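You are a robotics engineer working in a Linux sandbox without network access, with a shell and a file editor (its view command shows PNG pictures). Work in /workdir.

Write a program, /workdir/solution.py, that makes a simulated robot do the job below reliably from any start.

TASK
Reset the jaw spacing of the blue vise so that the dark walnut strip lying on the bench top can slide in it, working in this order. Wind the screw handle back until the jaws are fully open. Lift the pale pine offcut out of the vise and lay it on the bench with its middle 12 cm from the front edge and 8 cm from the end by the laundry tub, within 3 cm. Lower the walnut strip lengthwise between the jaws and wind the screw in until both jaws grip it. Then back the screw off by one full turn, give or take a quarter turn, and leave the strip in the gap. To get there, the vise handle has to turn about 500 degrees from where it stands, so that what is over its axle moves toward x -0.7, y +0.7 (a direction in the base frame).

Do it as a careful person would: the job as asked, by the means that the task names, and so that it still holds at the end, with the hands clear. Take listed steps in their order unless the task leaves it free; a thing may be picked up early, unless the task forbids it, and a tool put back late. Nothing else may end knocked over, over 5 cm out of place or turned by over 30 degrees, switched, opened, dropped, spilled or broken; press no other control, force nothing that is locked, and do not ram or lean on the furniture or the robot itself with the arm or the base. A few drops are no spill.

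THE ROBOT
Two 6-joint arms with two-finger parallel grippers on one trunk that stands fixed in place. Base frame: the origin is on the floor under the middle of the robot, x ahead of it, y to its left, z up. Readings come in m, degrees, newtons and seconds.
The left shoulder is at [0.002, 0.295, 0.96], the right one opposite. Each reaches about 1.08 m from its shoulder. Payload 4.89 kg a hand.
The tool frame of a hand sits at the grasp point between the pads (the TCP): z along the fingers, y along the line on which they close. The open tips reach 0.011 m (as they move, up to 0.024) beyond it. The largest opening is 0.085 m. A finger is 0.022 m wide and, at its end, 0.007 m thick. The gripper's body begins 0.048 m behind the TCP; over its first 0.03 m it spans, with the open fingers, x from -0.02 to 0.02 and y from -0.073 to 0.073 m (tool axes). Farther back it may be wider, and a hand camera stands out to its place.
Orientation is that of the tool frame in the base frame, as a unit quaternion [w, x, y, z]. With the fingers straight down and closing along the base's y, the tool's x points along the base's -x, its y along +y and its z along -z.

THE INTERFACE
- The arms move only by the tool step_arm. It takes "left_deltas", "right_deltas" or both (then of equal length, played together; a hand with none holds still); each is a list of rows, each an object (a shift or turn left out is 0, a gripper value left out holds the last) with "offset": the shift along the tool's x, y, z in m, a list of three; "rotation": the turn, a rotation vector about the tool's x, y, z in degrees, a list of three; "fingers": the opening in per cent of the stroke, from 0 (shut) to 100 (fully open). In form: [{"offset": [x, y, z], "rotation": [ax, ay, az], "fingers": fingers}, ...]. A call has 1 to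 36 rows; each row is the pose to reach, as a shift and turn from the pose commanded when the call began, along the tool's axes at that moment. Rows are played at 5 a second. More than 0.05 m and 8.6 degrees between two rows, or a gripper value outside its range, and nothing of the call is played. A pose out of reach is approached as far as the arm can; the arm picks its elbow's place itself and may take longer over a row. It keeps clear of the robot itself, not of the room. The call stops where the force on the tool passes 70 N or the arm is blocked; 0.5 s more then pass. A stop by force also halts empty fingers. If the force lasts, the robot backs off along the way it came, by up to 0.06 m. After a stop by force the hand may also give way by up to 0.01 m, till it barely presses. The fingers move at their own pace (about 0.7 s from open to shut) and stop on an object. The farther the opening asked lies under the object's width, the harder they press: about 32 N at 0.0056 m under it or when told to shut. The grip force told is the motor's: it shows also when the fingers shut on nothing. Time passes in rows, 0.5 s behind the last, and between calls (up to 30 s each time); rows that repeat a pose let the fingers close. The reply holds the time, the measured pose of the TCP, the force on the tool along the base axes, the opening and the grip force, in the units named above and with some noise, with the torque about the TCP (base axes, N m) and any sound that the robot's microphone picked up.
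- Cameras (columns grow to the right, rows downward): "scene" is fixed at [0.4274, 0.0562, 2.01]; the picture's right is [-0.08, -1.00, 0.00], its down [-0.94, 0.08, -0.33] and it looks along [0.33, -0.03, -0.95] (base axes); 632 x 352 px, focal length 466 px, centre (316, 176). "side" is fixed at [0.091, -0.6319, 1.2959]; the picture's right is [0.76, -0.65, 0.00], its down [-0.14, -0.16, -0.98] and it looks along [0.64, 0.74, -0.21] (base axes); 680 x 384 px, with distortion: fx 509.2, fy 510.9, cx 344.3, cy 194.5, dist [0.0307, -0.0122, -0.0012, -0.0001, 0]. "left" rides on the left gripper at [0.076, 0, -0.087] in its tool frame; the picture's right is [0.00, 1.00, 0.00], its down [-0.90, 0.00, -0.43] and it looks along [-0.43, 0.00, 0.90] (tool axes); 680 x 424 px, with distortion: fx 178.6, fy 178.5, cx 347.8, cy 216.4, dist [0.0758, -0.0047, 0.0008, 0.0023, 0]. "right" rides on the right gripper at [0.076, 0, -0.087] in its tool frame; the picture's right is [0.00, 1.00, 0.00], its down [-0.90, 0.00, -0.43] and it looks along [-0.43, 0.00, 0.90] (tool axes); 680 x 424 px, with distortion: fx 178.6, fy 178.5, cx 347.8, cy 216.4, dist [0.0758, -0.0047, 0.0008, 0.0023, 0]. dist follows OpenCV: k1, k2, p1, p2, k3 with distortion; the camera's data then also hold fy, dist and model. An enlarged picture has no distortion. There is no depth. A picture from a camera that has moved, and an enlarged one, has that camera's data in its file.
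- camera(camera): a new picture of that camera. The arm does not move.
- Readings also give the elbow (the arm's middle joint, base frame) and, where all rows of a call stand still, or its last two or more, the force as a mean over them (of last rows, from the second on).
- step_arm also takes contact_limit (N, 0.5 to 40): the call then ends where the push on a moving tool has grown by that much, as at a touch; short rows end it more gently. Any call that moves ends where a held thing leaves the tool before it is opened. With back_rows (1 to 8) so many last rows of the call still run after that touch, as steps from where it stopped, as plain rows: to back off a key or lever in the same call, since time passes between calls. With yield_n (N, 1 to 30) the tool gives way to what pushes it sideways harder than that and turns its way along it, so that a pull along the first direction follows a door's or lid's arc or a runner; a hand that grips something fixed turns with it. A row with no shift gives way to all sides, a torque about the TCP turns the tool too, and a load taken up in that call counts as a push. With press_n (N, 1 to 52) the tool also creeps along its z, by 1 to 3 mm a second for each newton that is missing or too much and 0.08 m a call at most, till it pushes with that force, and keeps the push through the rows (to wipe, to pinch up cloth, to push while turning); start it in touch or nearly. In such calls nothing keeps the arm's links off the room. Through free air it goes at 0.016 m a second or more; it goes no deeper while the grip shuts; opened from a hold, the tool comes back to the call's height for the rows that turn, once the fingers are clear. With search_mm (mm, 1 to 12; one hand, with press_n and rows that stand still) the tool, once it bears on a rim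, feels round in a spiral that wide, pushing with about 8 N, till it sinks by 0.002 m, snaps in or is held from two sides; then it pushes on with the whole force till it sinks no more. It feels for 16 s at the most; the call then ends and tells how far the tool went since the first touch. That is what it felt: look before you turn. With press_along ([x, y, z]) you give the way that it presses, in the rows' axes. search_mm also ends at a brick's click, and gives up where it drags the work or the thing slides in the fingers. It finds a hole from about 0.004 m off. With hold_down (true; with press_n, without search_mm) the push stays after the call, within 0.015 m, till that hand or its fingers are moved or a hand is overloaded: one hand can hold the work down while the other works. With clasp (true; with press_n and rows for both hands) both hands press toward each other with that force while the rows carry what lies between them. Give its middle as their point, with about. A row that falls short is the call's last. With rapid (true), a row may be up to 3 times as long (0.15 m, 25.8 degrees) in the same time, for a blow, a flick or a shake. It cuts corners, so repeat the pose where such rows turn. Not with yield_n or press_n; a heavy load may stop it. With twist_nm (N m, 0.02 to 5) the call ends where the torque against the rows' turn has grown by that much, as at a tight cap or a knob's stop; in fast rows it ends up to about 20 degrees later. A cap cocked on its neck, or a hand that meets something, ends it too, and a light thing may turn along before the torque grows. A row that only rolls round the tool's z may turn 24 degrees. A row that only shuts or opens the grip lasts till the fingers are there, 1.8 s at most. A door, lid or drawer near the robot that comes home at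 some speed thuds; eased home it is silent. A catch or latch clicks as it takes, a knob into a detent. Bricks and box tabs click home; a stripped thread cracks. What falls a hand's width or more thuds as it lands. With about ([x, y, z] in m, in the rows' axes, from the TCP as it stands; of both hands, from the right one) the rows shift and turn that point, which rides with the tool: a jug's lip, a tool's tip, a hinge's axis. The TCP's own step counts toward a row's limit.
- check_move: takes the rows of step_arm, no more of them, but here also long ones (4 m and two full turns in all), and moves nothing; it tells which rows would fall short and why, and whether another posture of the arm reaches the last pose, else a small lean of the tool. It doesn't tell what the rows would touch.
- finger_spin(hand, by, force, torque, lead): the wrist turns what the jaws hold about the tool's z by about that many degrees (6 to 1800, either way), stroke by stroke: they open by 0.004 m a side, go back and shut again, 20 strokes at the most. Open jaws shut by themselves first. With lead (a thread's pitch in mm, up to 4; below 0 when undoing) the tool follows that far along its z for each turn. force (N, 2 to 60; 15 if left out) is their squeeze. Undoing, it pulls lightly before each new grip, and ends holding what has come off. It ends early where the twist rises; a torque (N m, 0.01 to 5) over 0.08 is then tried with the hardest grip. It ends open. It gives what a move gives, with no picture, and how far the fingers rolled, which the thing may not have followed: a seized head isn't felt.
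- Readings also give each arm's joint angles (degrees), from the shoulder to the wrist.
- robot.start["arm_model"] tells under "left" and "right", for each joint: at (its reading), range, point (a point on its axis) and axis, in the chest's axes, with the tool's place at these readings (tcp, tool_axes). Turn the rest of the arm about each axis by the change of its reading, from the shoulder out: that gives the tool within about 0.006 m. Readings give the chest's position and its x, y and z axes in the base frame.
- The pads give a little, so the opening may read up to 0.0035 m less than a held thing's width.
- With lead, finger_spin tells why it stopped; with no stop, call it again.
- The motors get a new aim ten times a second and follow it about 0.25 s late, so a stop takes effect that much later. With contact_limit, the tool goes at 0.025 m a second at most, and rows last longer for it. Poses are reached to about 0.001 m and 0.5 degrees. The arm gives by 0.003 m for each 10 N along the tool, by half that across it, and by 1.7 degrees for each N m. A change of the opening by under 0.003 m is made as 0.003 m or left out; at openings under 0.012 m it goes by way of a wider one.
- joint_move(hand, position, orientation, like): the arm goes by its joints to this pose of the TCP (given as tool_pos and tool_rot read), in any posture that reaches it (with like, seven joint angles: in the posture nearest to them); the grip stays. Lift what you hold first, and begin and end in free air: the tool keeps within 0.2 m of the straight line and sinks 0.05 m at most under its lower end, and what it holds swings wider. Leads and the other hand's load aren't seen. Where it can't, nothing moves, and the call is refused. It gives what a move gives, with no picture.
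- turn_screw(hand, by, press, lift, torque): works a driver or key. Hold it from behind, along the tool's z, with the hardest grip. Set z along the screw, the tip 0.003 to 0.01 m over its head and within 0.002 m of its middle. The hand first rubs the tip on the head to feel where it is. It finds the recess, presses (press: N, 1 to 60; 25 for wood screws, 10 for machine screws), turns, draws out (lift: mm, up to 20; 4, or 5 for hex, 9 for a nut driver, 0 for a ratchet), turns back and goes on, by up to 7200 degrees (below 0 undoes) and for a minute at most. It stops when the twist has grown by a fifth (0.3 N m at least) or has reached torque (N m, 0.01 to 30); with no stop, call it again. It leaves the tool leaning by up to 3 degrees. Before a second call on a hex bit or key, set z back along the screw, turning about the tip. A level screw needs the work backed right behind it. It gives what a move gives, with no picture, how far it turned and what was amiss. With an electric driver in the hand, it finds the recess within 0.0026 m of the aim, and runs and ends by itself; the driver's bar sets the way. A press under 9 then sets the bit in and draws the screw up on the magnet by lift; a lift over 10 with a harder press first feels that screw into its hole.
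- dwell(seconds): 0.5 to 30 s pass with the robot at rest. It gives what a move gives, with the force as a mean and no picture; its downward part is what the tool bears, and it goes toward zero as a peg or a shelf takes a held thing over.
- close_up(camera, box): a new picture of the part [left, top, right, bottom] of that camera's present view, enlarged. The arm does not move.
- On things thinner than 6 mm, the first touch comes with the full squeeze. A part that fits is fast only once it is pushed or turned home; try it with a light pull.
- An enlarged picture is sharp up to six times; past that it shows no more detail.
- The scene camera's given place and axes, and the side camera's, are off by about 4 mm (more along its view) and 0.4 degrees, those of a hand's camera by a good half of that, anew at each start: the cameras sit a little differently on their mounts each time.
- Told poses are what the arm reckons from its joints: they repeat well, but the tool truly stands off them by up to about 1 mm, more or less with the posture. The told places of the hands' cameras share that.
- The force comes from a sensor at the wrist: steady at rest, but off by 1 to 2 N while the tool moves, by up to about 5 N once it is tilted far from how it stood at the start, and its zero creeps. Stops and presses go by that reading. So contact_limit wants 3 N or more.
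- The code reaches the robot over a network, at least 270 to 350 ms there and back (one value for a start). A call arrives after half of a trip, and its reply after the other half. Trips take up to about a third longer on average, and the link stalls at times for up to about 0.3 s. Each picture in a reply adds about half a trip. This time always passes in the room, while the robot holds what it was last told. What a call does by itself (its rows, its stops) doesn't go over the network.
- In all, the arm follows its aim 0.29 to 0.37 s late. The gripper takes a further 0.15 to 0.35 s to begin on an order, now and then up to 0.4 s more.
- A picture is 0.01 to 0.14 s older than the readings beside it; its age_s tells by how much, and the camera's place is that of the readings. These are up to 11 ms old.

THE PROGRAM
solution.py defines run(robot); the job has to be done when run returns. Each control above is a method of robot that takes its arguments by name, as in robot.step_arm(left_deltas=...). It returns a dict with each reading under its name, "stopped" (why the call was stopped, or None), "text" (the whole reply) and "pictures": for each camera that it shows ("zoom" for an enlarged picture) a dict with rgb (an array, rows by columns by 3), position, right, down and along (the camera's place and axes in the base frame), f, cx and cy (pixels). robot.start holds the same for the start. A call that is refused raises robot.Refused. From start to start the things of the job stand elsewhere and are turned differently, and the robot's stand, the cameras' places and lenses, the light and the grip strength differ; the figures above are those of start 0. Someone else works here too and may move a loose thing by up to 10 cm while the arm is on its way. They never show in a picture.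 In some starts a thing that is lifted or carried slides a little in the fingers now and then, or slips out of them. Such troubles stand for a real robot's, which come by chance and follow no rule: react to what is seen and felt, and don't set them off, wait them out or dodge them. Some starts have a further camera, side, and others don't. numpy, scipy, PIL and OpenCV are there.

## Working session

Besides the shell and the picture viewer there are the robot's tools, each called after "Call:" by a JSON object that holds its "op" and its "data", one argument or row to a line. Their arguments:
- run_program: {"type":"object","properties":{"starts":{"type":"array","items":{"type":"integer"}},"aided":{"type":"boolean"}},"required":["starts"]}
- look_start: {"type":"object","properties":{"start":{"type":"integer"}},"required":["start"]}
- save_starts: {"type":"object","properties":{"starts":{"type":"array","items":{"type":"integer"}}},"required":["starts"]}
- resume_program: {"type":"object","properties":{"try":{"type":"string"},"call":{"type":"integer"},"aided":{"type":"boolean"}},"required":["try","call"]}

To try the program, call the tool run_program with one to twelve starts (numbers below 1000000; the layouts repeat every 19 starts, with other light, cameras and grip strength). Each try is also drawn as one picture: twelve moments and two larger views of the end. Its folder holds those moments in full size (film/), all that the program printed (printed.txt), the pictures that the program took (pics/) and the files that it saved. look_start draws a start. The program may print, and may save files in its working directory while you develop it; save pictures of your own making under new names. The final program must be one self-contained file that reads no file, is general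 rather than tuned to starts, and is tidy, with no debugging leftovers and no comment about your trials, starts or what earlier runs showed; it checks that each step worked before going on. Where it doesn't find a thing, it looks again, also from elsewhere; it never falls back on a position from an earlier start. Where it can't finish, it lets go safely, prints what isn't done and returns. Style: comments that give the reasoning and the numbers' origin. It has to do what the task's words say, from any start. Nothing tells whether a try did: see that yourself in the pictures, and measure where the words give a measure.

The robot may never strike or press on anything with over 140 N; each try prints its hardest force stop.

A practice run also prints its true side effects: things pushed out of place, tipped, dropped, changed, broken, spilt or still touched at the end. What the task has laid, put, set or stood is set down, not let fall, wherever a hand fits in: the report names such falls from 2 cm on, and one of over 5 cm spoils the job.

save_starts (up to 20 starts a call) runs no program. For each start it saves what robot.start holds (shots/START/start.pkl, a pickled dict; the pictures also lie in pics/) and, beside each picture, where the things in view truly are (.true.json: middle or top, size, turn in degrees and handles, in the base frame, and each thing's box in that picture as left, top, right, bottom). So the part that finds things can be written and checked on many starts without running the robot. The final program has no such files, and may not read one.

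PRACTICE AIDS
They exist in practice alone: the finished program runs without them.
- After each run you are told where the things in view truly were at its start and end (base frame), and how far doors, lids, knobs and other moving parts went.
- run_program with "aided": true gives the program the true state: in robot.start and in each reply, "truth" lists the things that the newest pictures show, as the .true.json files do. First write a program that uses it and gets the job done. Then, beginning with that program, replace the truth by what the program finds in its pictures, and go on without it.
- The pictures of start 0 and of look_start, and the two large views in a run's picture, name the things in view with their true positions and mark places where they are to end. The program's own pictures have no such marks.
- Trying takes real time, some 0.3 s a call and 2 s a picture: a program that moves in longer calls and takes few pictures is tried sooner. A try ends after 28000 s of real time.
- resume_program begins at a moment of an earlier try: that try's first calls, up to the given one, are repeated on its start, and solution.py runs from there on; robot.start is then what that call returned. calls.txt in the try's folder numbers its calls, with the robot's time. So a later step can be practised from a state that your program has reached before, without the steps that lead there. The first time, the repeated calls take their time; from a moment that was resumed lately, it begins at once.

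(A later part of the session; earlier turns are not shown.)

```bash
cd /workdir; ls; ls src dev runs; wc -l src/*; cat src/10_things.py
```

```text
dev
pics
runs
shots
solution.py
src
start0
dev:
a.png
b.png
base.py
c.png
calib.py
data.py
diag.py
dims.json
geo.py
m0.png
m1.png
m2.png
m3.png
mont.py
plantest.py
skew.py
stats.py
stub.py
t1.py
t2.py
t3.py
t4.py
t5.py
t6.py
t7.py
t8.py
vis.py

runs:
002_start0
003_start0
004_start0
005_start0
006_start0
007_start0
008_start0
009_start0
010_start0
011_start0
012_start4
013_start1
014_start1
015_start1
015_start2
015_start4

src:
10_things.py
20_arm.py
30_vision.py
35_eyes.py
40_crank.py
50_plan.py
60_job.py
  239 src/10_things.py
  196 src/20_arm.py
  222 src/30_vision.py
  214 src/35_eyes.py
  105 src/40_crank.py
  213 src/50_plan.py
  203 src/60_job.py
 1392 total
"""Reset the blue vise so that the walnut strip can slide in it.

The right hand works the crank, the left hand moves the wood. Lengths are in m, angles in degrees,
and a pose is a 4 x 4 matrix in the base frame unless its name says otherwise.
"""
import itertools

import cv2
import numpy as np
from scipy.spatial import ConvexHull
from scipy.spatial.transform import Rotation

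X, Y, Z = np.eye(3)


class Trouble(Exception):
    """A step can't be done; the text says why."""


# ---------------------------------------------------------------- geometry

def unit(v):
    v = np.asarray(v, float)
    return v / np.linalg.norm(v, axis=-1, keepdims=True)


def wrap(angle):
    return (angle + 180) % 360 - 180


def shift(*xyz):
    pose = np.eye(4)
    pose[:3, 3] = np.ravel(xyz)
    return pose


def turn(axis, angle=1.0):
    """The turn by angle about a unit axis or, without an angle, by a rotation vector."""
    pose = np.eye(4)
    pose[:3, :3] = Rotation.from_rotvec(np.multiply(axis, angle), degrees=True).as_matrix()
    return pose


def moves(rows):
    """A stack of poses from rows of a shift and a rotation vector."""
    rows = np.asarray(rows, float)
    poses = np.tile(np.eye(4), (len(rows), 1, 1))
    poses[:, :3, 3] = rows[:, :3]
    poses[:, :3, :3] = Rotation.from_rotvec(rows[:, 3:], degrees=True).as_matrix()
    return poses


def apply(pose, points):
    """Points (n, 3) carried by one pose or by a stack of them."""
    return np.asarray(points) @ np.swapaxes(pose[..., :3, :3], -1, -2) + pose[..., None, :3, 3]


def between(a, b):
    """The shift and the rotation vector that lead from pose a to pose b, in a's axes."""
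    step = np.linalg.solve(a, b)
    return step[:3, 3], Rotation.from_matrix(step[:3, :3]).as_rotvec(degrees=True)


def heading(pose):
    return np.degrees(np.arctan2(pose[1, 0], pose[0, 0]))


def leaning(lean, camera_ahead):
    """Fingers that close along y and point down, leaning toward +x.

    The hand camera stands out on the tool's +x side: ahead of and above the fingers, or else
    behind and beneath them.
    """
    return turn(Y, 180 - lean) @ turn(Z, 180 * camera_ahead)


def squared(pose, tool):
    """A block's pose once the pads have centred it and turned its sides flat against them."""
    held = np.linalg.solve(tool, pose)
    along, across = unit(held[:3, 0] * [1, 0, 1]), np.sign(held[1, 1]) * Y
    held[:3] = np.transpose([along, across, np.cross(along, across), held[:3, 3] * [1, 0, 1]])
    return tool @ held


def box_distance(points, pose, half):
    beyond = np.abs((points - pose[:3, 3]) @ pose[:3, :3]) - half
    return np.linalg.norm(np.maximum(beyond, 0), axis=-1) + np.minimum(beyond.max(axis=-1), 0)


# ---------------------------------------------------------------- the things

class Solid:
    """A convex body of one colour: its planes, points along its edges, and patches of its skin."""

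    def __init__(self, colour, corners, grain=0.01):
        self.colour = colour
        corners = np.array(corners, float)
        hull = ConvexHull(corners)
        self.planes = np.unique(hull.equations.round(7), axis=0)
        edge, tangent, skin, patches = [], [], [], []
        for i, (face, neighbours) in enumerate(zip(hull.simplices, hull.neighbors)):
            normal = hull.equations[i, :3]
            for k, other in enumerate(neighbours):
                if other > i and normal @ hull.equations[other, :3] < 0.9995:
                    a, b = corners[np.delete(face, k)]
                    count = int(np.linalg.norm(b - a) / 0.004) + 1
                    edge += [a + (b - a) * (j + 0.5) / count for j in range(count)]
                    tangent += [unit(b - a)] * count
            a, b, c = corners[face]
            area = np.linalg.norm(np.cross(b - a, c - a)) / 2
            count = max(round(area / grain ** 2), 1)
            for j in range(count):      # golden-ratio steps spread the patches evenly
                r, s = np.sqrt((j + 0.5) / count), (0.5 + 0.618 * j) % 1
                skin.append(a + r * (b - a) + r * s * (c - b))
                patches.append(normal * area / count)
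        self.edge, self.tangent, self.skin, self.patches = map(np.array, (edge, tangent, skin, patches))


def cuboid(xs, ys, zs):
    return list(itertools.product(xs, ys, zs))


def mirrored(*corners):
    return [(side * x, y, z) for x, y, z in corners for side in (-1, 1)]


def rod(radius, a, b):
    axis = unit(np.subtract(b, a))
    return [end + turn(axis, angle)[:3, :3] @ (radius * Z) for end in (a, b) for angle in range(0, 360, 30)]


class Block:
    """A piece of wood. Its frame has x along its length and z toward its upper face."""

    def __init__(self, name, colour, size):
        self.name, self.colour, self.size, self.pose = name, colour, np.array(size), None

    def box(self):
        return self.pose, self.size / 2

    def solid(self):
        return Solid(self.colour, cuboid(*[(-half, half) for half in self.size / 2]), 0.008)

    def settle(self, pose):
        """Take a pose that was seen, relabelling the faces if the block has rolled over."""
        quarters = int(np.argmax([(pose @ turn(X, 90 * k))[2, 2] for k in range(4)]))
        pose = pose @ turn(X, 90 * quarters)
        if quarters % 2:
            self.size = self.size[[0, 2, 1]]
        if self.pose is not None and pose[:3, 0] @ self.pose[:3, 0] < 0:
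            pose = pose @ turn(Z, 180)
        self.pose = pose

    def outline(self):
        """Points 2 cm apart on the four long edges, in the block's frame."""
        return np.array(list(itertools.product(np.linspace(-1, 1, 11), (-1, 1), (-1, 1)))) * self.size / 2


class Vise:
    """The vise and its bench. Sizes were triangulated from hand camera pictures.

    The frame sits where the screw's axis meets the fixed jaw's face: x runs along the jaws, to the
    right for someone facing the handle, and y along the screw, into the bench. angle is the knob's
    direction from +x toward +z; the jaws open as it grows.
    """
    PITCH = 0.006           # the jaw's travel in one turn
    CRANK = 0.060           # from the screw's axis to the knob's
    KNOB_END = 0.120        # from the sliding jaw's face out to the knob's free end
    BENCH = -0.070          # heights over the screw: the bench top,
    FLOOR = 0.030           # the steel slide that work rests on,
    TOP = 0.080             # and the jaws' top
    SLIDE = 0.024           # half the slide's width

    # Bare steel mirrors the room, so it has no colour to go by; it only hides what is behind it.
    FOOT = Solid('blue', mirrored(*[(x, y, z) for z in (BENCH, -0.054)
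                                    for x, y in ((0.067, -0.018), (0.0715, -0.013), (0.0715, 0.126), (0.067, 0.13))]))
    FIXED_JAW = Solid('blue', mirrored((0.05, 0.007, TOP), (0.05, 0.037, TOP), (0.055, 0.007, 0.076),
                                       (0.055, 0.04, 0.076), (0.055, 0.007, 0.02), (0.055, 0.086, 0.02)))
    SLIDING_JAW = Solid('blue', mirrored((0.05, -0.007, TOP), (0.05, -0.0295, TOP), (0.055, -0.007, 0.076),
                                         (0.055, -0.0305, 0.076), (0.055, -0.042, 0.035), (0.055, -0.042, -0.02),
                                         (0.055, -0.007, -0.02), (0.05, -0.042, -0.026), (0.05, -0.007, -0.026)))
    KNOB = Solid('black', rod(0.0087, (CRANK, -0.071, 0), (CRANK, -KNOB_END, 0)), 0.004)
    FIXED = [FOOT, FIXED_JAW,
             Solid('blue', mirrored((0.038, -0.003, -0.055), (0.038, 0.1, -0.055),
                                    (0.038, -0.003, 0.028), (0.038, 0.125, 0.028))),       # body
             Solid(None, cuboid((-0.057, 0.057), (0, 0.007), (0.058, TOP))),               # jaw plate
             Solid(None, cuboid((-0.035, 0.035), (0.074, 0.131), (0.027, 0.035)))]         # anvil
    SLIDING = [SLIDING_JAW,
               Solid(None, cuboid((-0.057, 0.057), (-0.007, 0), (0.058, TOP))),            # jaw plate
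               Solid(None, cuboid((-SLIDE, SLIDE), (-0.007, 0.06), (-0.012, FLOOR)))]      # slide
    TURNING = [KNOB,
               Solid(None, rod(0.0137, (0, -0.04, 0), (0, -0.079, 0))),                    # hub
               Solid(None, rod(0.0055, (-0.075, -0.066, 0), (0.075, -0.066, 0)))]          # bar

    def __init__(self, frame):
        self.frame, self.gap, self.angle = frame, 0.043, 0.0
        self.front, self.end = -0.06, -0.5      # the bench's edges; generous until they are seen
        self.clutter = []                       # boxes round the tools that lie on the bench

    def turned_to(self, angle):
        self.gap += (angle - self.angle) / 360 * self.PITCH
        self.angle = angle

    def local(self, pose):
        return np.linalg.solve(self.frame, pose)

    def parts(self, change=np.zeros(6)):
        """The solids with their poses, after a change of x, y, z, heading, gap and angle."""
        frame = self.frame @ shift(change[:3]) @ turn(Z, change[3])
        jaw = frame @ shift(0, -self.gap - change[4], 0)
        handle = jaw @ turn(Y, -self.angle - change[5])
        return [(pose, solid) for pose, solids in ((frame, self.FIXED), (jaw, self.SLIDING), (handle, self.TURNING))
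                for solid in solids]

    def correct(self, change):
        self.frame = self.frame @ shift(change[:3]) @ turn(Z, change[3])
        self.gap, self.angle = self.gap + change[4], self.angle + change[5]

    def bench_points(self, xs, ys):
        """A grid of points on the bench top, with one row for each y."""
        return apply(self.frame, np.stack(np.meshgrid(xs, ys, self.BENCH), -1)[:, :, 0])

    def boxes(self):
        """What hands and wood have to stay clear of, as (pose, half size)."""
        gap, bench = self.gap, self.BENCH
        spans = [
            ((self.end, 2.0), (self.front, 0.7), (-1.0, bench)),            # bench
            ((-1.0, 2.0), (self.front + 0.6, 1.0), (-1.0, 1.0)),            # wall
            ((-0.2, 2.0), (self.front + 0.42, 1.0), (bench + 0.4, 1.0)),    # what hangs on it
            ((-0.08, 0.08), (-0.025, 0.135), (bench, bench + 0.025)),       # foot
            ((-0.056, 0.056), (0.0, 0.14), (bench, 0.035)),                 # body and anvil
            ((-0.056, 0.056), (0.0, 0.07), (0.0, 0.06)),                    # the fixed jaw's back
            ((-0.056, 0.056), (0.0, 0.04), (0.0, self.TOP)),                # fixed jaw
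            ((-0.056, 0.056), (-gap - 0.05, -gap), (-0.022, self.TOP)),     # sliding jaw
            ((-0.025, 0.025), (-gap, 0.0), (-0.01, self.FLOOR)),            # slide
            ((-0.078, 0.078), (-gap - self.KNOB_END - 0.004, -gap - 0.05), (-0.078, 0.078)),    # handle's sweep
        ]
        return [(self.frame @ shift(np.mean(s, axis=1)), np.ptp(s, axis=1) / 2) for s in spans]
```

```bash
cd /workdir; cat src/20_arm.py src/30_vision.py
```

```text
# ---------------------------------------------------------------- the arms

STROKE = 0.085          # the fingers' largest opening
REACH_SPARE = 0.006     # kept short of a straight elbow, where the arm tracks badly
ROLL_SPARE = 5          # kept short of a joint's end


def hand_spheres(opening):
    """The hand as spheres (x, y, z, radius) in the tool frame, from its data sheet and pictures."""
    tip = 0.024 - 0.013 * (min(opening, 0.04) / STROKE) ** 2     # the tips advance as they shut
    spheres = [(0, 0, -0.075, 0.03), (0.082, 0, -0.099, 0.025), (0.05, 0, -0.105, 0.015),
               (-0.042, 0, -0.09, 0.025)] + [(0, 0, z, 0.04) for z in (-0.11, -0.15, -0.19)]
    for side in (-1, 1):
        pad = side * opening / 2
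        spheres += [(x, pad + side * 0.004, z, 0.004) for x in (-0.007, 0.007) for z in (tip - 0.004, 0.004)]
        spheres += [(0, pad + side * 0.011, -0.012, 0.011), (0, pad + side * 0.018, -0.036, 0.016),
                    (0, side * 0.053, -0.065, 0.02)]
    return np.array(spheres)


def hand_hulls(opening):
    """The corners of the convex pieces of the hand that its own camera sees, in the tool frame."""
    pad, tip = opening / 2, 0.024 - 0.013 * (opening / STROKE) ** 2
    side = [cuboid((-0.012, 0.012), (pad - 0.001, pad + 0.009), (tip - 0.04, tip + 0.001)),
            cuboid((-0.015, 0.015), (pad + 0.002,), (tip - 0.036,))
            + cuboid((-0.015, 0.015), (pad + 0.03,), (tip - 0.05,)) + cuboid((-0.015, 0.015), (0.03, 0.078), (-0.08,)),
            cuboid((-0.02, 0.02), (pad - 0.002, pad + 0.014), (tip - 0.05,)) + cuboid((-0.02, 0.02), (0.006, 0.03), (-0.085,))]
    palm = cuboid((-0.02, 0.02), (-0.02, 0.02), (-0.056, -0.09))
    return [np.multiply(piece, (1, y, 1)) for piece in side for y in (-1, 1)] + [np.array(palm)]


class Arm:
    """One arm: its kinematics, ways through the room, and the calls that move it."""

    def __init__(self, robot, side):
        self.robot, self.side = robot, side
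        model = robot.start['arm_model'][side]
        point, axis = np.array(model['point']), np.array(model['axis'])
        self.base = np.array(robot.start['chest position']) + point[0]
        self.sense = axis[0][2]                 # the two arms mirror each other
        self.upper = np.linalg.norm(np.cross(point[3] - point[1], axis[1]))
        self.fore = np.linalg.norm(np.cross(point[4] - point[3], axis[1]))
        self.offset = (point[5] - point[0]) @ axis[1]
        self.link = abs((point[6] - point[5]) @ axis[5])
        self.hand = abs((model['tcp'] - point[5]) @ axis[6])
        self.range = np.array(model['range'])[[0, 1, 4, 6]]
        self.read(robot.start)
        self.aim = self.pose

    def read(self, reply):
        w, x, y, z = reply[self.side + '_tool_rot']
        self.pose = shift(reply[self.side + '_tool_pos'])
        self.pose[:3, :3] = Rotation.from_quat([x, y, z, w]).as_matrix()
        self.width = reply[self.side + '_width']
        self.roll = reply[self.side + '_joint angles'][-1]
        self.force = np.array(reply[self.side + '_wrist_force'])

    # -- kinematics

    def solve(self, poses):
        """For a stack of poses, with the elbow up: spare reach, last joint, whether all joints are
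        in range, and the centres of spheres of 0.055 m that cover wrist and forearm."""
        z = poses[:, :3, 2]
        wrist = poses[:, :3, 3] - self.hand * z - self.base
        radius = np.maximum(np.hypot(wrist[:, 0], wrist[:, 1]), 0.2)
        pan = np.arctan2(wrist[:, 1], wrist[:, 0]) - np.arcsin(self.offset / radius)
        out = np.c_[np.cos(pan), np.sin(pan), 0 * pan]
        across = np.cross(Z, out)
        link = unit(np.cross(z, across))
        knee = wrist - self.link * link
        ahead, up = (knee * out).sum(1), knee[:, 2]
        span = np.hypot(ahead, up)
        bend = np.arccos(np.clip((span ** 2 - self.upper ** 2 - self.fore ** 2)
                                 / (2 * self.upper * self.fore), -1, 1))
        lift = np.arctan2(ahead, up) - np.arctan2(self.fore * np.sin(bend), self.upper + self.fore * np.cos(bend))
        pitch = lift + bend + np.pi / 2 - np.arctan2((link * out).sum(1), link[:, 2])
        x = poses[:, :3, 0]
        roll = self.sense * np.arctan2((np.cross(x, link) * z).sum(1), -(link * x).sum(1))
        joints = np.degrees(np.c_[self.sense * pan, lift, pitch, roll])
        fits = ((joints > self.range[:, 0] + ROLL_SPARE) & (joints < self.range[:, 1] - ROLL_SPARE)).all(1)
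        fits &= np.abs((z * across).sum(1)) < 0.97      # 14 degrees from the wrist's singular line
        elbow = self.upper * (np.sin(lift)[:, None] * out + np.cos(lift)[:, None] * Z)
        fore_end = knee - self.offset * across
        body = [wrist - 0.01 * z, knee - 0.01 * link, (knee + fore_end) / 2]
        body += [fore_end + t * (elbow - fore_end) for t in (0, 0.25, 0.5)]
        return self.upper + self.fore - span, joints[:, 3], fits, np.stack(body, 1) + self.base

    def with_roll(self, pose, roll):
        """The pose turned about its z until the last joint reads roll."""
        return pose @ turn(Z, self.sense * (roll - self.solve(pose[None])[1][0]))

    def in_reach(self, pose):
        """The pose, drawn toward the shoulder as far as the reach demands."""
        for _ in range(4):
            lack = REACH_SPARE + 0.009 - self.solve(pose[None])[0][0]      # more than any plan's margin
            if lack <= 0:
                break
            pose = shift(unit((self.base - pose[:3, 3]) * [1, 1, 0]) * lack * 1.1) @ pose
        return pose

    def clearance(self, poses, boxes, opening):
        """For each pose, the room between the boxes and the arm; -1 for a pose that it can't take."""
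        poses = np.asarray(poses)
        spare, _, fits, body = self.solve(poses)
        spheres = hand_spheres(opening)
        able = fits & (spare >= REACH_SPARE)
        points = np.concatenate([apply(poses[able], spheres[:, :3]), body[able]], axis=1)
        radii = np.r_[spheres[:, 3], np.full(body.shape[1], 0.055)]
        room = np.full(len(poses), -1.0)
        room[able] = np.min([(box_distance(points, *box) - radii).min(1) for box in boxes], axis=0)
        return room

    def steady(self, way):
        """Whether a way keeps off the last joint's end, where the wrist would have to spin round."""
        return np.abs(np.diff(self.solve(np.array(way))[1])).max(initial=0) < 90

    # -- ways: lists of poses, one for each row

    @staticmethod
    def line(a, b, step=0.02, twist=5):
        offset, spin = between(a, b)
        count = int(max(np.linalg.norm(offset) / step, np.linalg.norm(spin) / twist)) + 1
        return [a @ shift(offset * t) @ turn(spin * t) for t in np.arange(1, count + 1) / count]

    def sweep(self, a, b):
        """A straight way on which the last joint goes evenly from its first to its last angle,
        the long way round if its end lies in the short one."""
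        first, last = self.solve(np.array([a, b]))[1]
        axis = np.cross(a[:3, 2], b[:3, 2])
        tilt = np.degrees(np.arctan2(np.linalg.norm(axis), a[:3, 2] @ b[:3, 2]))
        axis = axis / max(np.linalg.norm(axis), 1e-9)
        offset = b[:3, 3] - a[:3, 3]
        for count in itertools.count(int(max(np.linalg.norm(offset) / 0.035, abs(last - first) / 8, tilt / 8)) + 1, 2):
            way = [a]
            for t in np.arange(1, count + 1) / count:
                pose = turn(axis, tilt * t) @ a
                pose[:3, 3] = a[:3, 3] + offset * t
                way.append(self.with_roll(self.in_reach(pose), first + (last - first) * t))
            steps = [between(p, q) for p, q in zip(way, way[1:])]
            if all(np.linalg.norm(s) < 0.045 and np.linalg.norm(r) < 8.2 for s, r in steps) or count > 150:
                return way[1:]

    def route(self, goal, boxes, opening):
        """A way for the empty hand: straight if that is clear, else up, across and down."""
        start = self.pose
        ends = self.clearance([start, goal], boxes, opening)
        if ends[1] < 0:
            return None
        room = min(0.02, 0.6 * ends[1], 0.6 * ends[0] if ends[0] > 0 else -1)
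        for rise in (0, 0.05, 0.1, 0.15, 0.2):
            height = min(start[2, 3], goal[2, 3]) + rise
            stops = [self.in_reach(shift(0, 0, max(height - p[2, 3], 0)) @ p) for p in (start, goal)]
            way = self.sweep(start, stops[0]) + self.sweep(*stops) + self.sweep(stops[1], goal)
            free = self.clearance(way, boxes, opening)
            # A hand that starts in touch with something has four rows to get away from it.
            if free[4:].min(initial=1) >= (room if room > 0 else min(0.01, 0.6 * ends[1])) and free[:4].min() >= room:
                return way
        return None

    # -- calls

    def play(self, way, opening=None, loaded=False, **options):
        """Run through the poses; returns why the robot stopped early, or None.

        Rows count from the commanded pose. In free air the measured pose stands in for it, which
        also takes out any drift. Under load the two differ by the arm's give, and the command is kept.
        """
        for first in range(0, len(way), 20):        # 20 rows turn by less than 180 degrees
            origin = self.aim if loaded or first else self.pose
            rows = []
            for pose in way[first:first + 20]:
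                offset, spin = between(origin, pose)
                rows.append({'offset': offset.tolist(), 'rotation': spin.tolist()})
                if opening is not None:
                    rows[-1]['fingers'] = 100 * opening / STROKE
            reply = self.robot.step_arm(**{self.side + '_deltas': rows}, **options)
            self.read(reply)
            self.aim = self.pose if reply['stopped'] else way[first:first + 20][-1]
            if reply['stopped']:
                return reply['stopped']
        return None

    def fingers(self, opening):
        self.play([self.aim] * 2, opening, loaded=True)

    def travel(self, goal, boxes, opening):
        """Take the empty hand to goal; False if there is no clear way."""
        way = self.route(goal, boxes, opening)
        if way is None:
            return False
        stop = self.play(way + [goal], opening)
        if stop:
            raise Trouble(f'the {self.side} arm met something on its way ({stop})')
        return True


# ---------------------------------------------------------------- pictures

def ramp(x, zero, one):
    return np.clip((x - zero) / (one - zero), 0, 1)


class Camera:
    """What is learned about one camera: its colour cast, and how it truly sits on its mount
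    (a shift and a rotation vector in its own axes, which are right, down and along)."""

    def __init__(self, shift_error, turn_error):
        self.slack = np.r_[np.multiply([0.7, 0.7, 1.7], shift_error), [0.7 * turn_error] * 3]   # more along the view
        self.mount, self.cast = np.zeros(6), 0.0


class View:
    """One picture, with its camera's place."""

    def __init__(self, picture, camera, arm=None):
        self.camera = camera
        self.rgb = picture['rgb'].astype(np.float32)
        self.told = np.eye(4)
        self.told[:3] = np.transpose([picture[key] for key in ('right', 'down', 'along', 'position')])
        self.focal = np.array([picture['f'], picture.get('fy', picture['f'])])
        self.centre = np.array([picture['cx'], picture['cy']]) - 0.5        # counted from pixel centres
        self.lens = np.array(picture.get('dist', np.zeros(5)), float)
        logs = np.log(cv2.GaussianBlur(self.rgb, (0, 0), 0.7) + 8)          # the 8 tames the grain in the dark
        self.red, self.yellow, self.light = logs[..., 0] - logs[..., 1], logs[..., 1] - logs[..., 2], logs[..., 1]
        self.free = np.ones(self.light.shape, np.float32)                   # 0 where the camera's own hand is
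        if arm is not None:
            for corners in hand_hulls(arm.width):
                outline = cv2.convexHull(self.project(apply(arm.pose, corners), self.told).astype(np.int32))
                cv2.fillConvexPoly(self.free, outline, 0)

    @property
    def pose(self):
        return self.told @ shift(self.camera.mount[:3]) @ turn(self.camera.mount[3:])

    def project(self, points, pose=None):
        pose = self.pose if pose is None else pose
        local = (points - pose[:3, 3]) @ pose[:3, :3]
        depth = np.maximum(local[..., 2], 1e-3)
        x, y = local[..., 0] / depth, local[..., 1] / depth
        k1, k2, p1, p2, k3 = self.lens
        r2 = np.minimum(x * x + y * y, 8)       # far outside the picture the polynomial would fold back
        scale = 1 + r2 * (k1 + r2 * (k2 + r2 * k3)) + 2 * np.clip(p1 * y + p2 * x, -0.05, 0.05)
        return np.clip(np.stack([x * scale + p2 * r2, y * scale + p1 * r2], -1), -20, 20) * self.focal + self.centre

    def on_plane(self, pixels, height):
        """The points at these heights that the pixels show."""
        matrix = np.array([[self.focal[0], 0, self.centre[0]], [0, self.focal[1], self.centre[1]], [0, 0, 1]])
        flat = cv2.undistortPoints(np.asarray(pixels, float)[:, None], matrix, self.lens)[:, 0]
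        pose = self.pose
        rays = np.c_[flat, np.ones(len(flat))] @ pose[:3, :3].T
        return pose[:3, 3] + rays * ((height - pose[2, 3]) / np.minimum(rays[:, 2], -0.05))[:, None]

    @staticmethod
    def sample(image, pixels):
        """The image's values at a two-dimensional array of pixels; 0 outside it."""
        return cv2.remap(image, pixels.astype(np.float32), None, cv2.INTER_LINEAR)

    def hue(self):
        """Tells the three woods apart in light, shade and gloss alike: the bench has red and yellow
        as 0.72 to 1 and so reads 0, walnut reads about +0.12 and pine -0.09."""
        return self.red - 0.72 * self.yellow - self.camera.cast

    def colour(self, name):
        """How much each pixel has that colour, from 0 to 1."""
        if name == 'blue':
            share = ramp(-self.red - self.yellow, 0.12, 0.45)
        elif name == 'black':
            share = ramp(self.light, 4.7, 4.3) * ramp(np.abs(self.red + self.yellow), 0.35, 0.15)
        elif name == 'pine':
            share = ramp(self.hue(), -0.02, -0.07) * ramp(self.yellow, 0.15, 0.25)
        elif name == 'walnut':      # red and orange paint lie beyond it
            share = (ramp(self.hue(), 0.03, 0.09) * ramp(self.hue(), 0.35, 0.25)
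                     * ramp(self.yellow, 0.05, 0.12) * ramp(self.yellow, 0.65, 0.55))
        else:                       # any wood
            share = ramp(self.yellow, 0.16, 0.28) * ramp(self.yellow, 0.7, 0.6) * ramp(self.hue(), 0.35, 0.25)
        return share.astype(np.float32)

    def votes(self, name):
        """+1 where a pixel has the colour and -1 where it hasn't. The hand says nothing. What is not
        wood says little against a block, which may go on behind the vise or an arm."""
        against = 0.3 + 0.7 * self.colour('wood') if name in ('pine', 'walnut') else 1
        return ((1 + against) * self.colour(name) - against) * self.free

    def cover(self, votes, poses, solid):
        """For each of many poses, the sum of the votes of all pixels that the solid would cover."""
        pose = self.pose
        eye = np.einsum('nji,nj->ni', poses[:, :3, :3], pose[:3, 3] - poses[:, :3, 3])
        rays = eye[:, None] - solid.skin
        pixels = np.maximum((rays * solid.patches).sum(-1), 0) / (rays ** 2).sum(-1) ** 1.5 * self.focal.prod()
        return (pixels * self.sample(votes, self.project(apply(poses, solid.skin), pose))).sum(1)

    def filled(self, part, screens):
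        """How many pixels of a part should be in sight, and how many of those have its colour."""
        pose, solid = part
        eye, points = self.pose[:3, 3], apply(pose, solid.skin)
        far = np.linalg.norm(points - eye, axis=1)
        area = np.maximum(((eye - points) * (solid.patches @ pose[:3, :3].T)).sum(1), 0) / far ** 3 * self.focal.prod()
        pixels = self.project(points)[None]
        area *= self.sample(self.free, pixels)[0] * (first_hit(eye, points, screens)[0] > far - 0.003)
        return area.sum(), area @ self.sample(self.colour(solid.colour), pixels)[0]

    def marks(self, parts, screens, reach):
        """Looks for the outline of the parts, within reach of where they should be.

        Parts and screens are (pose, solid); screens only hide. Points on the parts' edges count where
        one side shows one of the colours and the other doesn't. Across each of them the picture is
        searched for the sharpest step at which that colour ends the right way round. Returns each
        point's part, its place in the part, the direction across, how far along that direction the step
        lies (pixels), and a weight.
        """
        eye = self.pose[:3, 3]
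        part = np.concatenate([np.full(len(solid.edge), i) for i, (_, solid) in enumerate(parts)])
        local = np.concatenate([solid.edge for _, solid in parts])
        points = np.concatenate([apply(pose, solid.edge) for pose, solid in parts])
        along = np.concatenate([solid.tangent @ pose[:3, :3].T for pose, solid in parts])
        aside = np.cross(along, unit(points - eye))
        far = np.linalg.norm(points - eye, axis=1)
        sides = [first_hit(eye, points + s * 1e-4 * aside, list(parts) + list(screens)) for s in (-1, 1)]
        seen = (np.minimum(sides[0][0], sides[1][0]) > far - 0.003) & (np.linalg.norm(aside, axis=1) > 0.3)
        pixel = self.project(points)
        tangent = unit(self.project(points + 1e-4 * along) - pixel + 1e-9)
        across = tangent[:, ::-1] * [1, -1]
        across *= np.sign(((self.project(points + 1e-4 * aside) - pixel) * across).sum(1))[:, None]
        seen &= self.sample(self.free, pixel[:, None] + across[:, None] * [[-2], [0], [2]]).min(1) > 0.9
        found = []
        for name in sorted({solid.colour for _, solid in parts} - {None}):
            inner = (sides[0][1] == name).astype(int) - (sides[1][1] == name)
            use = np.flatnonzero(seen & (inner != 0))
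            seen[use] = False
            if len(use):
                outward = across[use] * inner[use, None]
                span = np.clip(reach * self.focal[0] / far[use], 1.5, 25)
                step, weight = self.steps(name, pixel[use], outward, span)
                found.append((part[use], local[use], outward, (outward * pixel[use]).sum(1) + step, weight))
        if not found:
            return part[:0], local[:0], across[:0], far[:0], far[:0]
        return [np.concatenate(column) for column in zip(*found)]

    def steps(self, name, pixel, outward, span):
        offsets = np.arange(-np.ceil(span.max()) - 2, np.ceil(span.max()) + 2.1, 0.5)
        line = pixel[:, None] + offsets[:, None] * outward[:, None]
        beside = outward[:, None, ::-1] * [1, -1]
        rgb, colour = (np.mean([self.sample(image, line + k * beside) for k in (-1, 0, 1)], axis=0)
                       for image in (self.rgb, self.colour(name)))
        slope = np.linalg.norm(rgb[:, 5:-3] - rgb[:, 3:-5], axis=-1)
        ending = ramp(colour[:, :-8] - colour[:, 8:], 0, 0.5) * self.sample(self.free, line)[:, 8:]
        offsets = offsets[4:-4]
        left, middle, right = slope[:, :-2], slope[:, 1:-1], slope[:, 2:]
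        peak = (middle >= left) & (middle > right)
        # Sharpness counts little past 15 grey levels a pixel, or any highlight would outshine the outline.
        strength = peak * ending[:, 1:-1] * middle / (middle + 15)
        best = np.argmax(strength * np.exp(-0.7 * (offsets[1:-1] / span[:, None]) ** 2)
                         * (np.abs(offsets[1:-1]) <= span[:, None]), axis=1)
        left, middle, right, strength = (a[np.arange(len(best)), best] for a in (left, middle, right, strength))
        vertex = 0.25 * (left - right) / np.minimum(left + right - 2 * middle, -1e-6)
        step = offsets[1:-1][best] + np.clip(vertex, -0.25, 0.25)
        return step, ramp(strength, 0.05, 0.3) * (np.abs(step) <= span + 0.25)


def first_hit(eye, points, parts):
    """How far the rays from eye through the points go before they meet a part, and its colour."""
    rays = unit(points - eye)
    depth, colour = np.full(len(rays), np.inf), np.full(len(rays), None)
    for pose, solid in parts:
        normals = solid.planes[:, :3] @ pose[:3, :3].T
        height = normals @ (eye - pose[:3, 3]) + solid.planes[:, 3]
        rate = rays @ normals.T
        meet = -height / np.where(np.abs(rate) < 1e-12, 1e-12, rate)
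        enter = np.where(rate < 0, meet, 0).max(1)
        nearer = (enter < np.where(rate >= 0, meet, np.inf).min(1)) & (enter < depth)
        depth[nearer], colour[nearer] = enter[nearer], solid.colour
    return depth, colour


def search(score, seeds, spread, rounds=12):
    """The parameters with the highest score: the best tenth of a crowd is scattered anew, ever less."""
    random = np.random.default_rng(0)
    crowd = np.asarray(seeds, float)
    for k in range(rounds):
        elite = crowd[np.argsort(-score(crowd))[:60]]
        crowd = np.repeat(elite, 10, axis=0)
        crowd[1:] += random.normal(size=crowd[1:].shape) * np.multiply(spread, 0.8 ** k)
    scores = score(crowd)
    return crowd[np.argmax(scores)], scores.max()


def fit(views, model, slack, reaches, screens=(), cameras=()):
    """Moves a model until its outline lies on the pictures' edges.

    model(x) gives the parts for the corrections x, and slack is how large these are likely to be.
    The mounts of the cameras given are corrected as well. Returns x, its remaining doubt, and the
    share of the outline that was found within a pixel and a half.
    """
    count = len(slack)
    slack = np.maximum(np.concatenate([slack] + [camera.slack for camera in cameras]), 1e-7)
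    x = np.concatenate([np.zeros(count)] + [camera.mount for camera in cameras])

    def misses(x):
        for i, camera in enumerate(cameras):
            camera.mount = x[count + 6 * i:count + 6 * i + 6]
        poses = np.array([pose for pose, _ in model(x[:count])])
        return np.concatenate([(view.project(apply(poses[part], local[:, None])[:, 0]) * across).sum(1) - step
                               for view, (part, local, across, step, _) in zip(views, marks)])

    for reach in reaches:
        marks = [view.marks(model(x[:count]), screens, reach) for view in views]
        found = np.concatenate([mark[4] for mark in marks])
        # Neighbouring marks share their errors, so a picture counts as 40 independent ones at most.
        weight = np.concatenate([mark[4] * 40 / max(len(mark[4]), 40) for mark in marks])
        for scale in np.array([4, 2, 1, 1]) * max(0.6, reach / 0.004):      # pixels; larger misses fade out
            miss = misses(x)
            slope = np.transpose([misses(x + 0.01 * step) - miss for step in np.diag(slack)]) / 0.01
            trust = weight / (1 + (miss / scale) ** 2) ** 2
            normal = slope.T @ (slope * trust[:, None]) + np.eye(len(x))
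            x = x - slack * np.linalg.solve(normal, slope.T @ (trust * miss) + x / slack)
        agreed = (np.abs(misses(x)) < 1.5) & (found > 0.3)
    return x[:count], (slack * np.sqrt(np.diag(np.linalg.inv(normal))))[:count], agreed.sum() / max(len(agreed), 20)
```

```bash
cd /workdir; cat src/35_eyes.py
```

```text
class Eyes:
    """Finds the vise, its bench and the wood in the cameras' pictures."""

    def __init__(self, robot, arms, blocks):
        self.robot, self.arms, self.blocks = robot, {arm.side: arm for arm in arms}, blocks
        # The mounts' errors are those of the data sheet.
        self.cameras = {'scene': Camera(0.004, 0.4), 'left': Camera(0.0022, 0.22), 'right': Camera(0.0022, 0.22)}
        self.vise = None
        self.log = []
        self.random = np.random.default_rng(0)

    def look(self, name):
        view = View(self.robot.camera(camera=name)['pictures'][name], self.cameras[name], self.arms.get(name))
        if self.vise:
            self.balance(view)
        return view

    def balance(self, view):
        """Take the camera's colour cast from the bench top, if it is seen from above."""
        points = self.vise.bench_points(np.arange(-0.24, 0.25, 0.01), np.arange(0, 0.36, 0.01))
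        pixels = view.project(points)
        bare = view.sample(view.colour('wood') * view.free, pixels) > 0.9
        bare &= unit(view.pose[:3, 3] - points)[..., 2] > 0.35
        if bare.sum() > 300:
            view.camera.cast += float(np.median(view.sample(view.hue(), pixels)[bare]))

    def screens(self, without=None):
        return [(block.pose, block.solid()) for block in self.blocks if block is not without and block.pose is not None]

    def spots(self, view, colour, height, count):
        """Random points, at these heights, that show the colour."""
        rows, columns = np.nonzero(view.colour(colour) * view.free > 0.6)
        if not len(rows):
            return np.zeros((0, 3))
        return view.on_plane(self.random.choice(np.c_[columns, rows], count), height)

    # -- the vise and the bench

    def find_vise(self, view, pine):
        """The vise, roughly, from afar: the place in reach where pine lies between two blue jaw tops."""
        spots = self.spots(view, 'blue', self.random.uniform(0.75, 1.25, 12000), 12000)
        for arm in self.arms.values():
            spots = spots[np.linalg.norm(spots - arm.base, axis=1) < 1.15]
        if not len(spots):
            return False
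        seeds = np.c_[spots - Vise.TOP * Z, self.random.uniform(-180, 180, spots.shape) * Z]
        gap = pine.size[1] + 0.002
        seat = shift(0, -gap / 2, Vise.FLOOR + pine.size[2] / 2)
        top = Solid('blue', cuboid((-0.053, 0.053), (-0.013, 0.013), (Vise.TOP - 0.003, Vise.TOP)))
        parts = [(seat, pine.solid()), (shift(0, 0.02, 0), top), (shift(0, -gap - 0.02, 0), top)]
        votes = {colour: view.votes(colour) for colour in ('pine', 'blue')}

        def score(x):       # the weakest of the three counts extra: walls have pine, the robot has blue
            pixels = np.array([view.cover(votes[solid.colour], moves(x) @ pose, solid) for pose, solid in parts])
            return np.where(x[:, 2] < 1.2, pixels.sum(0) + 3 * pixels.min(0), -np.inf)

        frame = moves([search(score, seeds, (0.015, 0.015, 0.04, 0, 0, 12))[0]])[0]
        if frame[:2, 1] @ frame[:2, 3] < 0:     # the tops look alike either way round; the handle faces the robot
            frame = frame @ shift(0, -gap, 0) @ turn(Z, 180)
        # Colour tells the distance only to a tenth, so the outline is tried from several.
        tries = []
        for farther in (-0.03, 0, 0.04, 0.08, 0.12):
            self.vise = Vise(shift(farther * (frame[:3, 3] - view.pose[:3, 3])) @ frame)
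            self.vise.gap, pine.pose = gap, self.vise.frame @ seat
            self.balance(view)
            tries.append((self.measure_vise([view], pine, (0.015, 0.012, 0.01, 0.006)), self.vise, pine.pose))
        share, self.vise, pine.pose = max(tries, key=lambda item: item[0])
        self.log.append([round(t[0], 2) for t in tries])
        return share > 0.4

    def find_knob(self, views):
        """Set the handle's angle to where the knob is seen, within half a turn of where it was."""
        vise = self.vise
        changes = np.arange(-180, 180, 3)
        poses = vise.frame @ shift(0, -vise.gap, 0) @ moves([(0, 0, 0, 0, -vise.angle - by, 0) for by in changes])
        score = sum(np.maximum(view.cover(view.votes('black'), poses, vise.KNOB), 0) for view in views)
        if score.max() > 0:
            vise.turned_to(vise.angle + changes[np.argmax(score)])
        return score.max() > 0

    def measure_vise(self, views, pine, reaches, calibrate=False):
        """Lay the outline of the vise, and of the pine on its slide, on the pictures; returns the share
        of it that was found. Hand views rolled half a turn apart see a camera's mounting error with
        opposite signs, so with calibrate the same fit also tells how the cameras sit."""
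        vise, solid = self.vise, pine.solid()
        seat = vise.local(pine.pose)

        def model(x):
            parts = vise.parts(x[:6])
            return parts + [(parts[0][0] @ seat @ shift(x[6], x[7], 0) @ turn(Z, x[8]), solid)]

        cameras = [c for c in self.cameras.values() if calibrate and any(view.camera is c for view in views)]
        x, doubt, share = fit(views, model, (0.02, 0.02, 0.03, 5, 0.005, 5, 0.02, 0.003, 1), reaches, cameras=cameras)
        pine.pose = model(x)[-1][0]
        vise.correct(x[:6])
        self.doubt = doubt
        return share

    def bench_edge(self, views, points, places):
        """Of the places that the rows of points stand for, the one where wood ends; None if that
        isn't in sight. Only a camera over the bench has the floor, not the bench's side, beyond it."""
        votes = 0
        for view in views:
            clear = first_hit(view.pose[:3, 3], points.reshape(-1, 3), self.vise.parts() + self.screens())[0]
            votes += (view.sample(view.votes('wood'), view.project(points))
                      * np.isinf(clear).reshape(points.shape[:2])).mean(1)
        total = np.cumsum(votes)
        edge = int(np.argmax(total))
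        # At least 4 mm worth of rows must show wood before the edge, and floor behind it.
        seen = min(total[edge] - total[max(edge - 20, 0)], total[edge] - total[edge:edge + 20].min()) > 4
        return places[edge] if seen else None

    def find_bench(self, views):
        """The front edge, and the end by the tub, which is the left one for someone at the vise."""
        vise = self.vise
        ys, xs = np.arange(0, -0.2, -0.001), np.arange(-0.09, -0.6, -0.001)
        front = self.bench_edge(views, vise.bench_points(np.arange(-0.2, 0.2, 0.005), ys), ys)
        end = self.bench_edge(views, vise.bench_points(xs, np.arange(0, 0.12, 0.004)).swapaxes(0, 1), xs)
        if front is None or end is None:
            return False
        vise.front, vise.end = front, end
        return True

    def find_clutter(self, view):
        """Boxes round whatever else lies on the bench. Hand tools are under 15 mm thick."""
        vise, cell = self.vise, 0.004
        corner = np.array([vise.end + 0.01, vise.front + 0.01])
        points = vise.bench_points(np.arange(corner[0], 0.22, cell), np.arange(corner[1], 0.45, cell))
        hidden = np.isfinite(first_hit(view.pose[:3, 3], points.reshape(-1, 3), vise.parts() + self.screens())[0])
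        hidden = cv2.dilate(hidden.reshape(points.shape[:2]).astype(np.uint8), np.ones((5, 5)))
        pixels = view.project(points)
        tint = view.sample(np.dstack([view.red, view.yellow]), pixels)
        bare = (hidden == 0) & (view.sample(view.free, pixels) > 0.99)
        # The bench's grain and stains stay within 0.09 of its usual tint, and steel lies 0.2 off.
        other = bare & (np.linalg.norm(tint - np.median(tint[bare], axis=0), axis=-1) > 0.13)
        other = cv2.morphologyEx(other.astype(np.uint8), cv2.MORPH_OPEN, np.ones((2, 2)))       # specks of paint
        vise.clutter = []
        for contour in cv2.findContours(other, cv2.RETR_EXTERNAL, cv2.CHAIN_APPROX_SIMPLE)[0]:
            centre, size, angle = cv2.minAreaRect(contour)
            if max(size) * cell > 0.02:
                pose = vise.frame @ shift(*(corner + np.multiply(centre, cell)), vise.BENCH) @ turn(Z, angle)
                vise.clutter.append((pose, np.r_[np.add(size, 1) * cell / 2, 0.015]))

    # -- the wood

    def match(self, block, solid, views, origin, seeds, spread, bounds=(-np.inf, np.inf)):
        """The pose, as a move from origin, that best explains the block's colour, and how convincing
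        it is, from 0 to 1. spread tells which ways the block may move, and bounds how far."""
        screens = self.vise.parts() + self.screens(block)
        votes = [view.votes(block.colour) for view in views]

        def inside(x):
            return ((x[:, :3] >= bounds[0]) & (x[:, :3] <= bounds[1])).all(1)

        def score(x):
            poses = origin @ moves(x)
            total = sum(view.cover(image, poses, solid) for view, image in zip(views, votes))
            # A slight pull toward the last known place settles what the picture leaves open.
            pull = 0 if block.pose is None else np.linalg.norm(poses[:, :3, 3] - block.pose[:3, 3], axis=1)
            return np.where(inside(x), total * (1 - 0.5 * np.minimum(pull, 0.1)), -np.inf)

        seeds = seeds[inside(seeds)][:1500]
        best, pixels = search(score, seeds, spread) if len(seeds) else (None, 0)
        if pixels < 100:
            return origin, 0.0
        rough = origin @ moves([best])[0]
        x, _, share = fit(views, lambda x: [(rough @ moves([x])[0], solid)], np.multiply(spread, 0.5),
                          (0.008, 0.004, 0.003), screens)
        pose = rough @ moves([x])[0]
        area, coloured = np.sum([view.filled((pose, solid), screens) for view in views], axis=0)
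        return pose, share * coloured / max(area, 200)

    def find(self, block, view):
        """Look for the block lying flat on the bench, the slide or the jaws, and else any way up."""
        vise, count = self.vise, 8000
        supports = [(vise.BENCH, (vise.end, vise.front), (0.5, 0.5)),
                    (vise.FLOOR, (-0.06, 0.012 - vise.gap), (0.06, -0.012)),
                    (vise.TOP, (-0.07, -0.04 - vise.gap), (0.07, 0.045))]
        if block.pose is not None:      # where it was last, it most likely still is
            supports.sort(key=lambda support: abs(support[0] + block.size[2] / 2 - vise.local(block.pose)[2, 3]))
        rolls = (0,) if block.size[1] == block.size[2] else (0, 90)
        guesses = [(roll, floor + block.size[2 - roll // 90] / 2, low, high, 0)
                   for roll in rolls for floor, low, high in supports]
        guesses.append((0, 0.03, (vise.end, vise.front - 0.08), (0.5, 0.5), 1))
        best, sure = None, 0.3
        for roll, height, low, high, tilted in guesses:
            lying = Block(block.name, block.colour, block.size[[0, 2, 1]] if roll else block.size)
            heights = height + tilted * self.random.uniform(-0.08, 0.08, count)
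            spots = self.spots(view, block.colour, vise.frame[2, 3] + heights, count)
            turns = self.random.uniform(-1, 1, spots.shape) * (45 * tilted, 30 * tilted, 90)
            seeds = np.c_[apply(np.linalg.inv(vise.frame), spots), turns]
            seeds[:, 2] = heights[:len(seeds)]
            pose, quality = self.match(block, lying.solid(), [view], vise.frame, seeds,
                                       (0.015, 0.015, 0.015 * tilted, 12 * tilted, 12 * tilted, 8),
                                       (low + (vise.BENCH + 0.012,), high + (0.15,)))
            self.log.append((roll, round(height, 3), round(quality, 2)))
            if quality - 0.1 * tilted > sure:       # more freedom always fits a little better
                best, sure = pose @ turn(X, -roll), quality
            if sure > 0.6:
                break
        if best is not None:
            block.settle(best)
        return best is not None

    def find_held(self, block, view, tool):
        """Look for the block between the pads, where it can only have slid along them or turned."""
        origin = squared(block.pose, tool)
        seeds = self.random.normal(size=(1500, 6)) * (0.015, 0, 0.02, 0, 12, 0) * self.random.random((1500, 1)) * 2
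        pose, quality = self.match(block, block.solid(), [view], origin, seeds, (0.01, 0.001, 0.01, 0, 5, 0.3))
        self.log.append(('held', round(quality, 2)))
        block.pose = squared(pose, tool) if quality > 0.3 else origin
        return quality > 0.3
```

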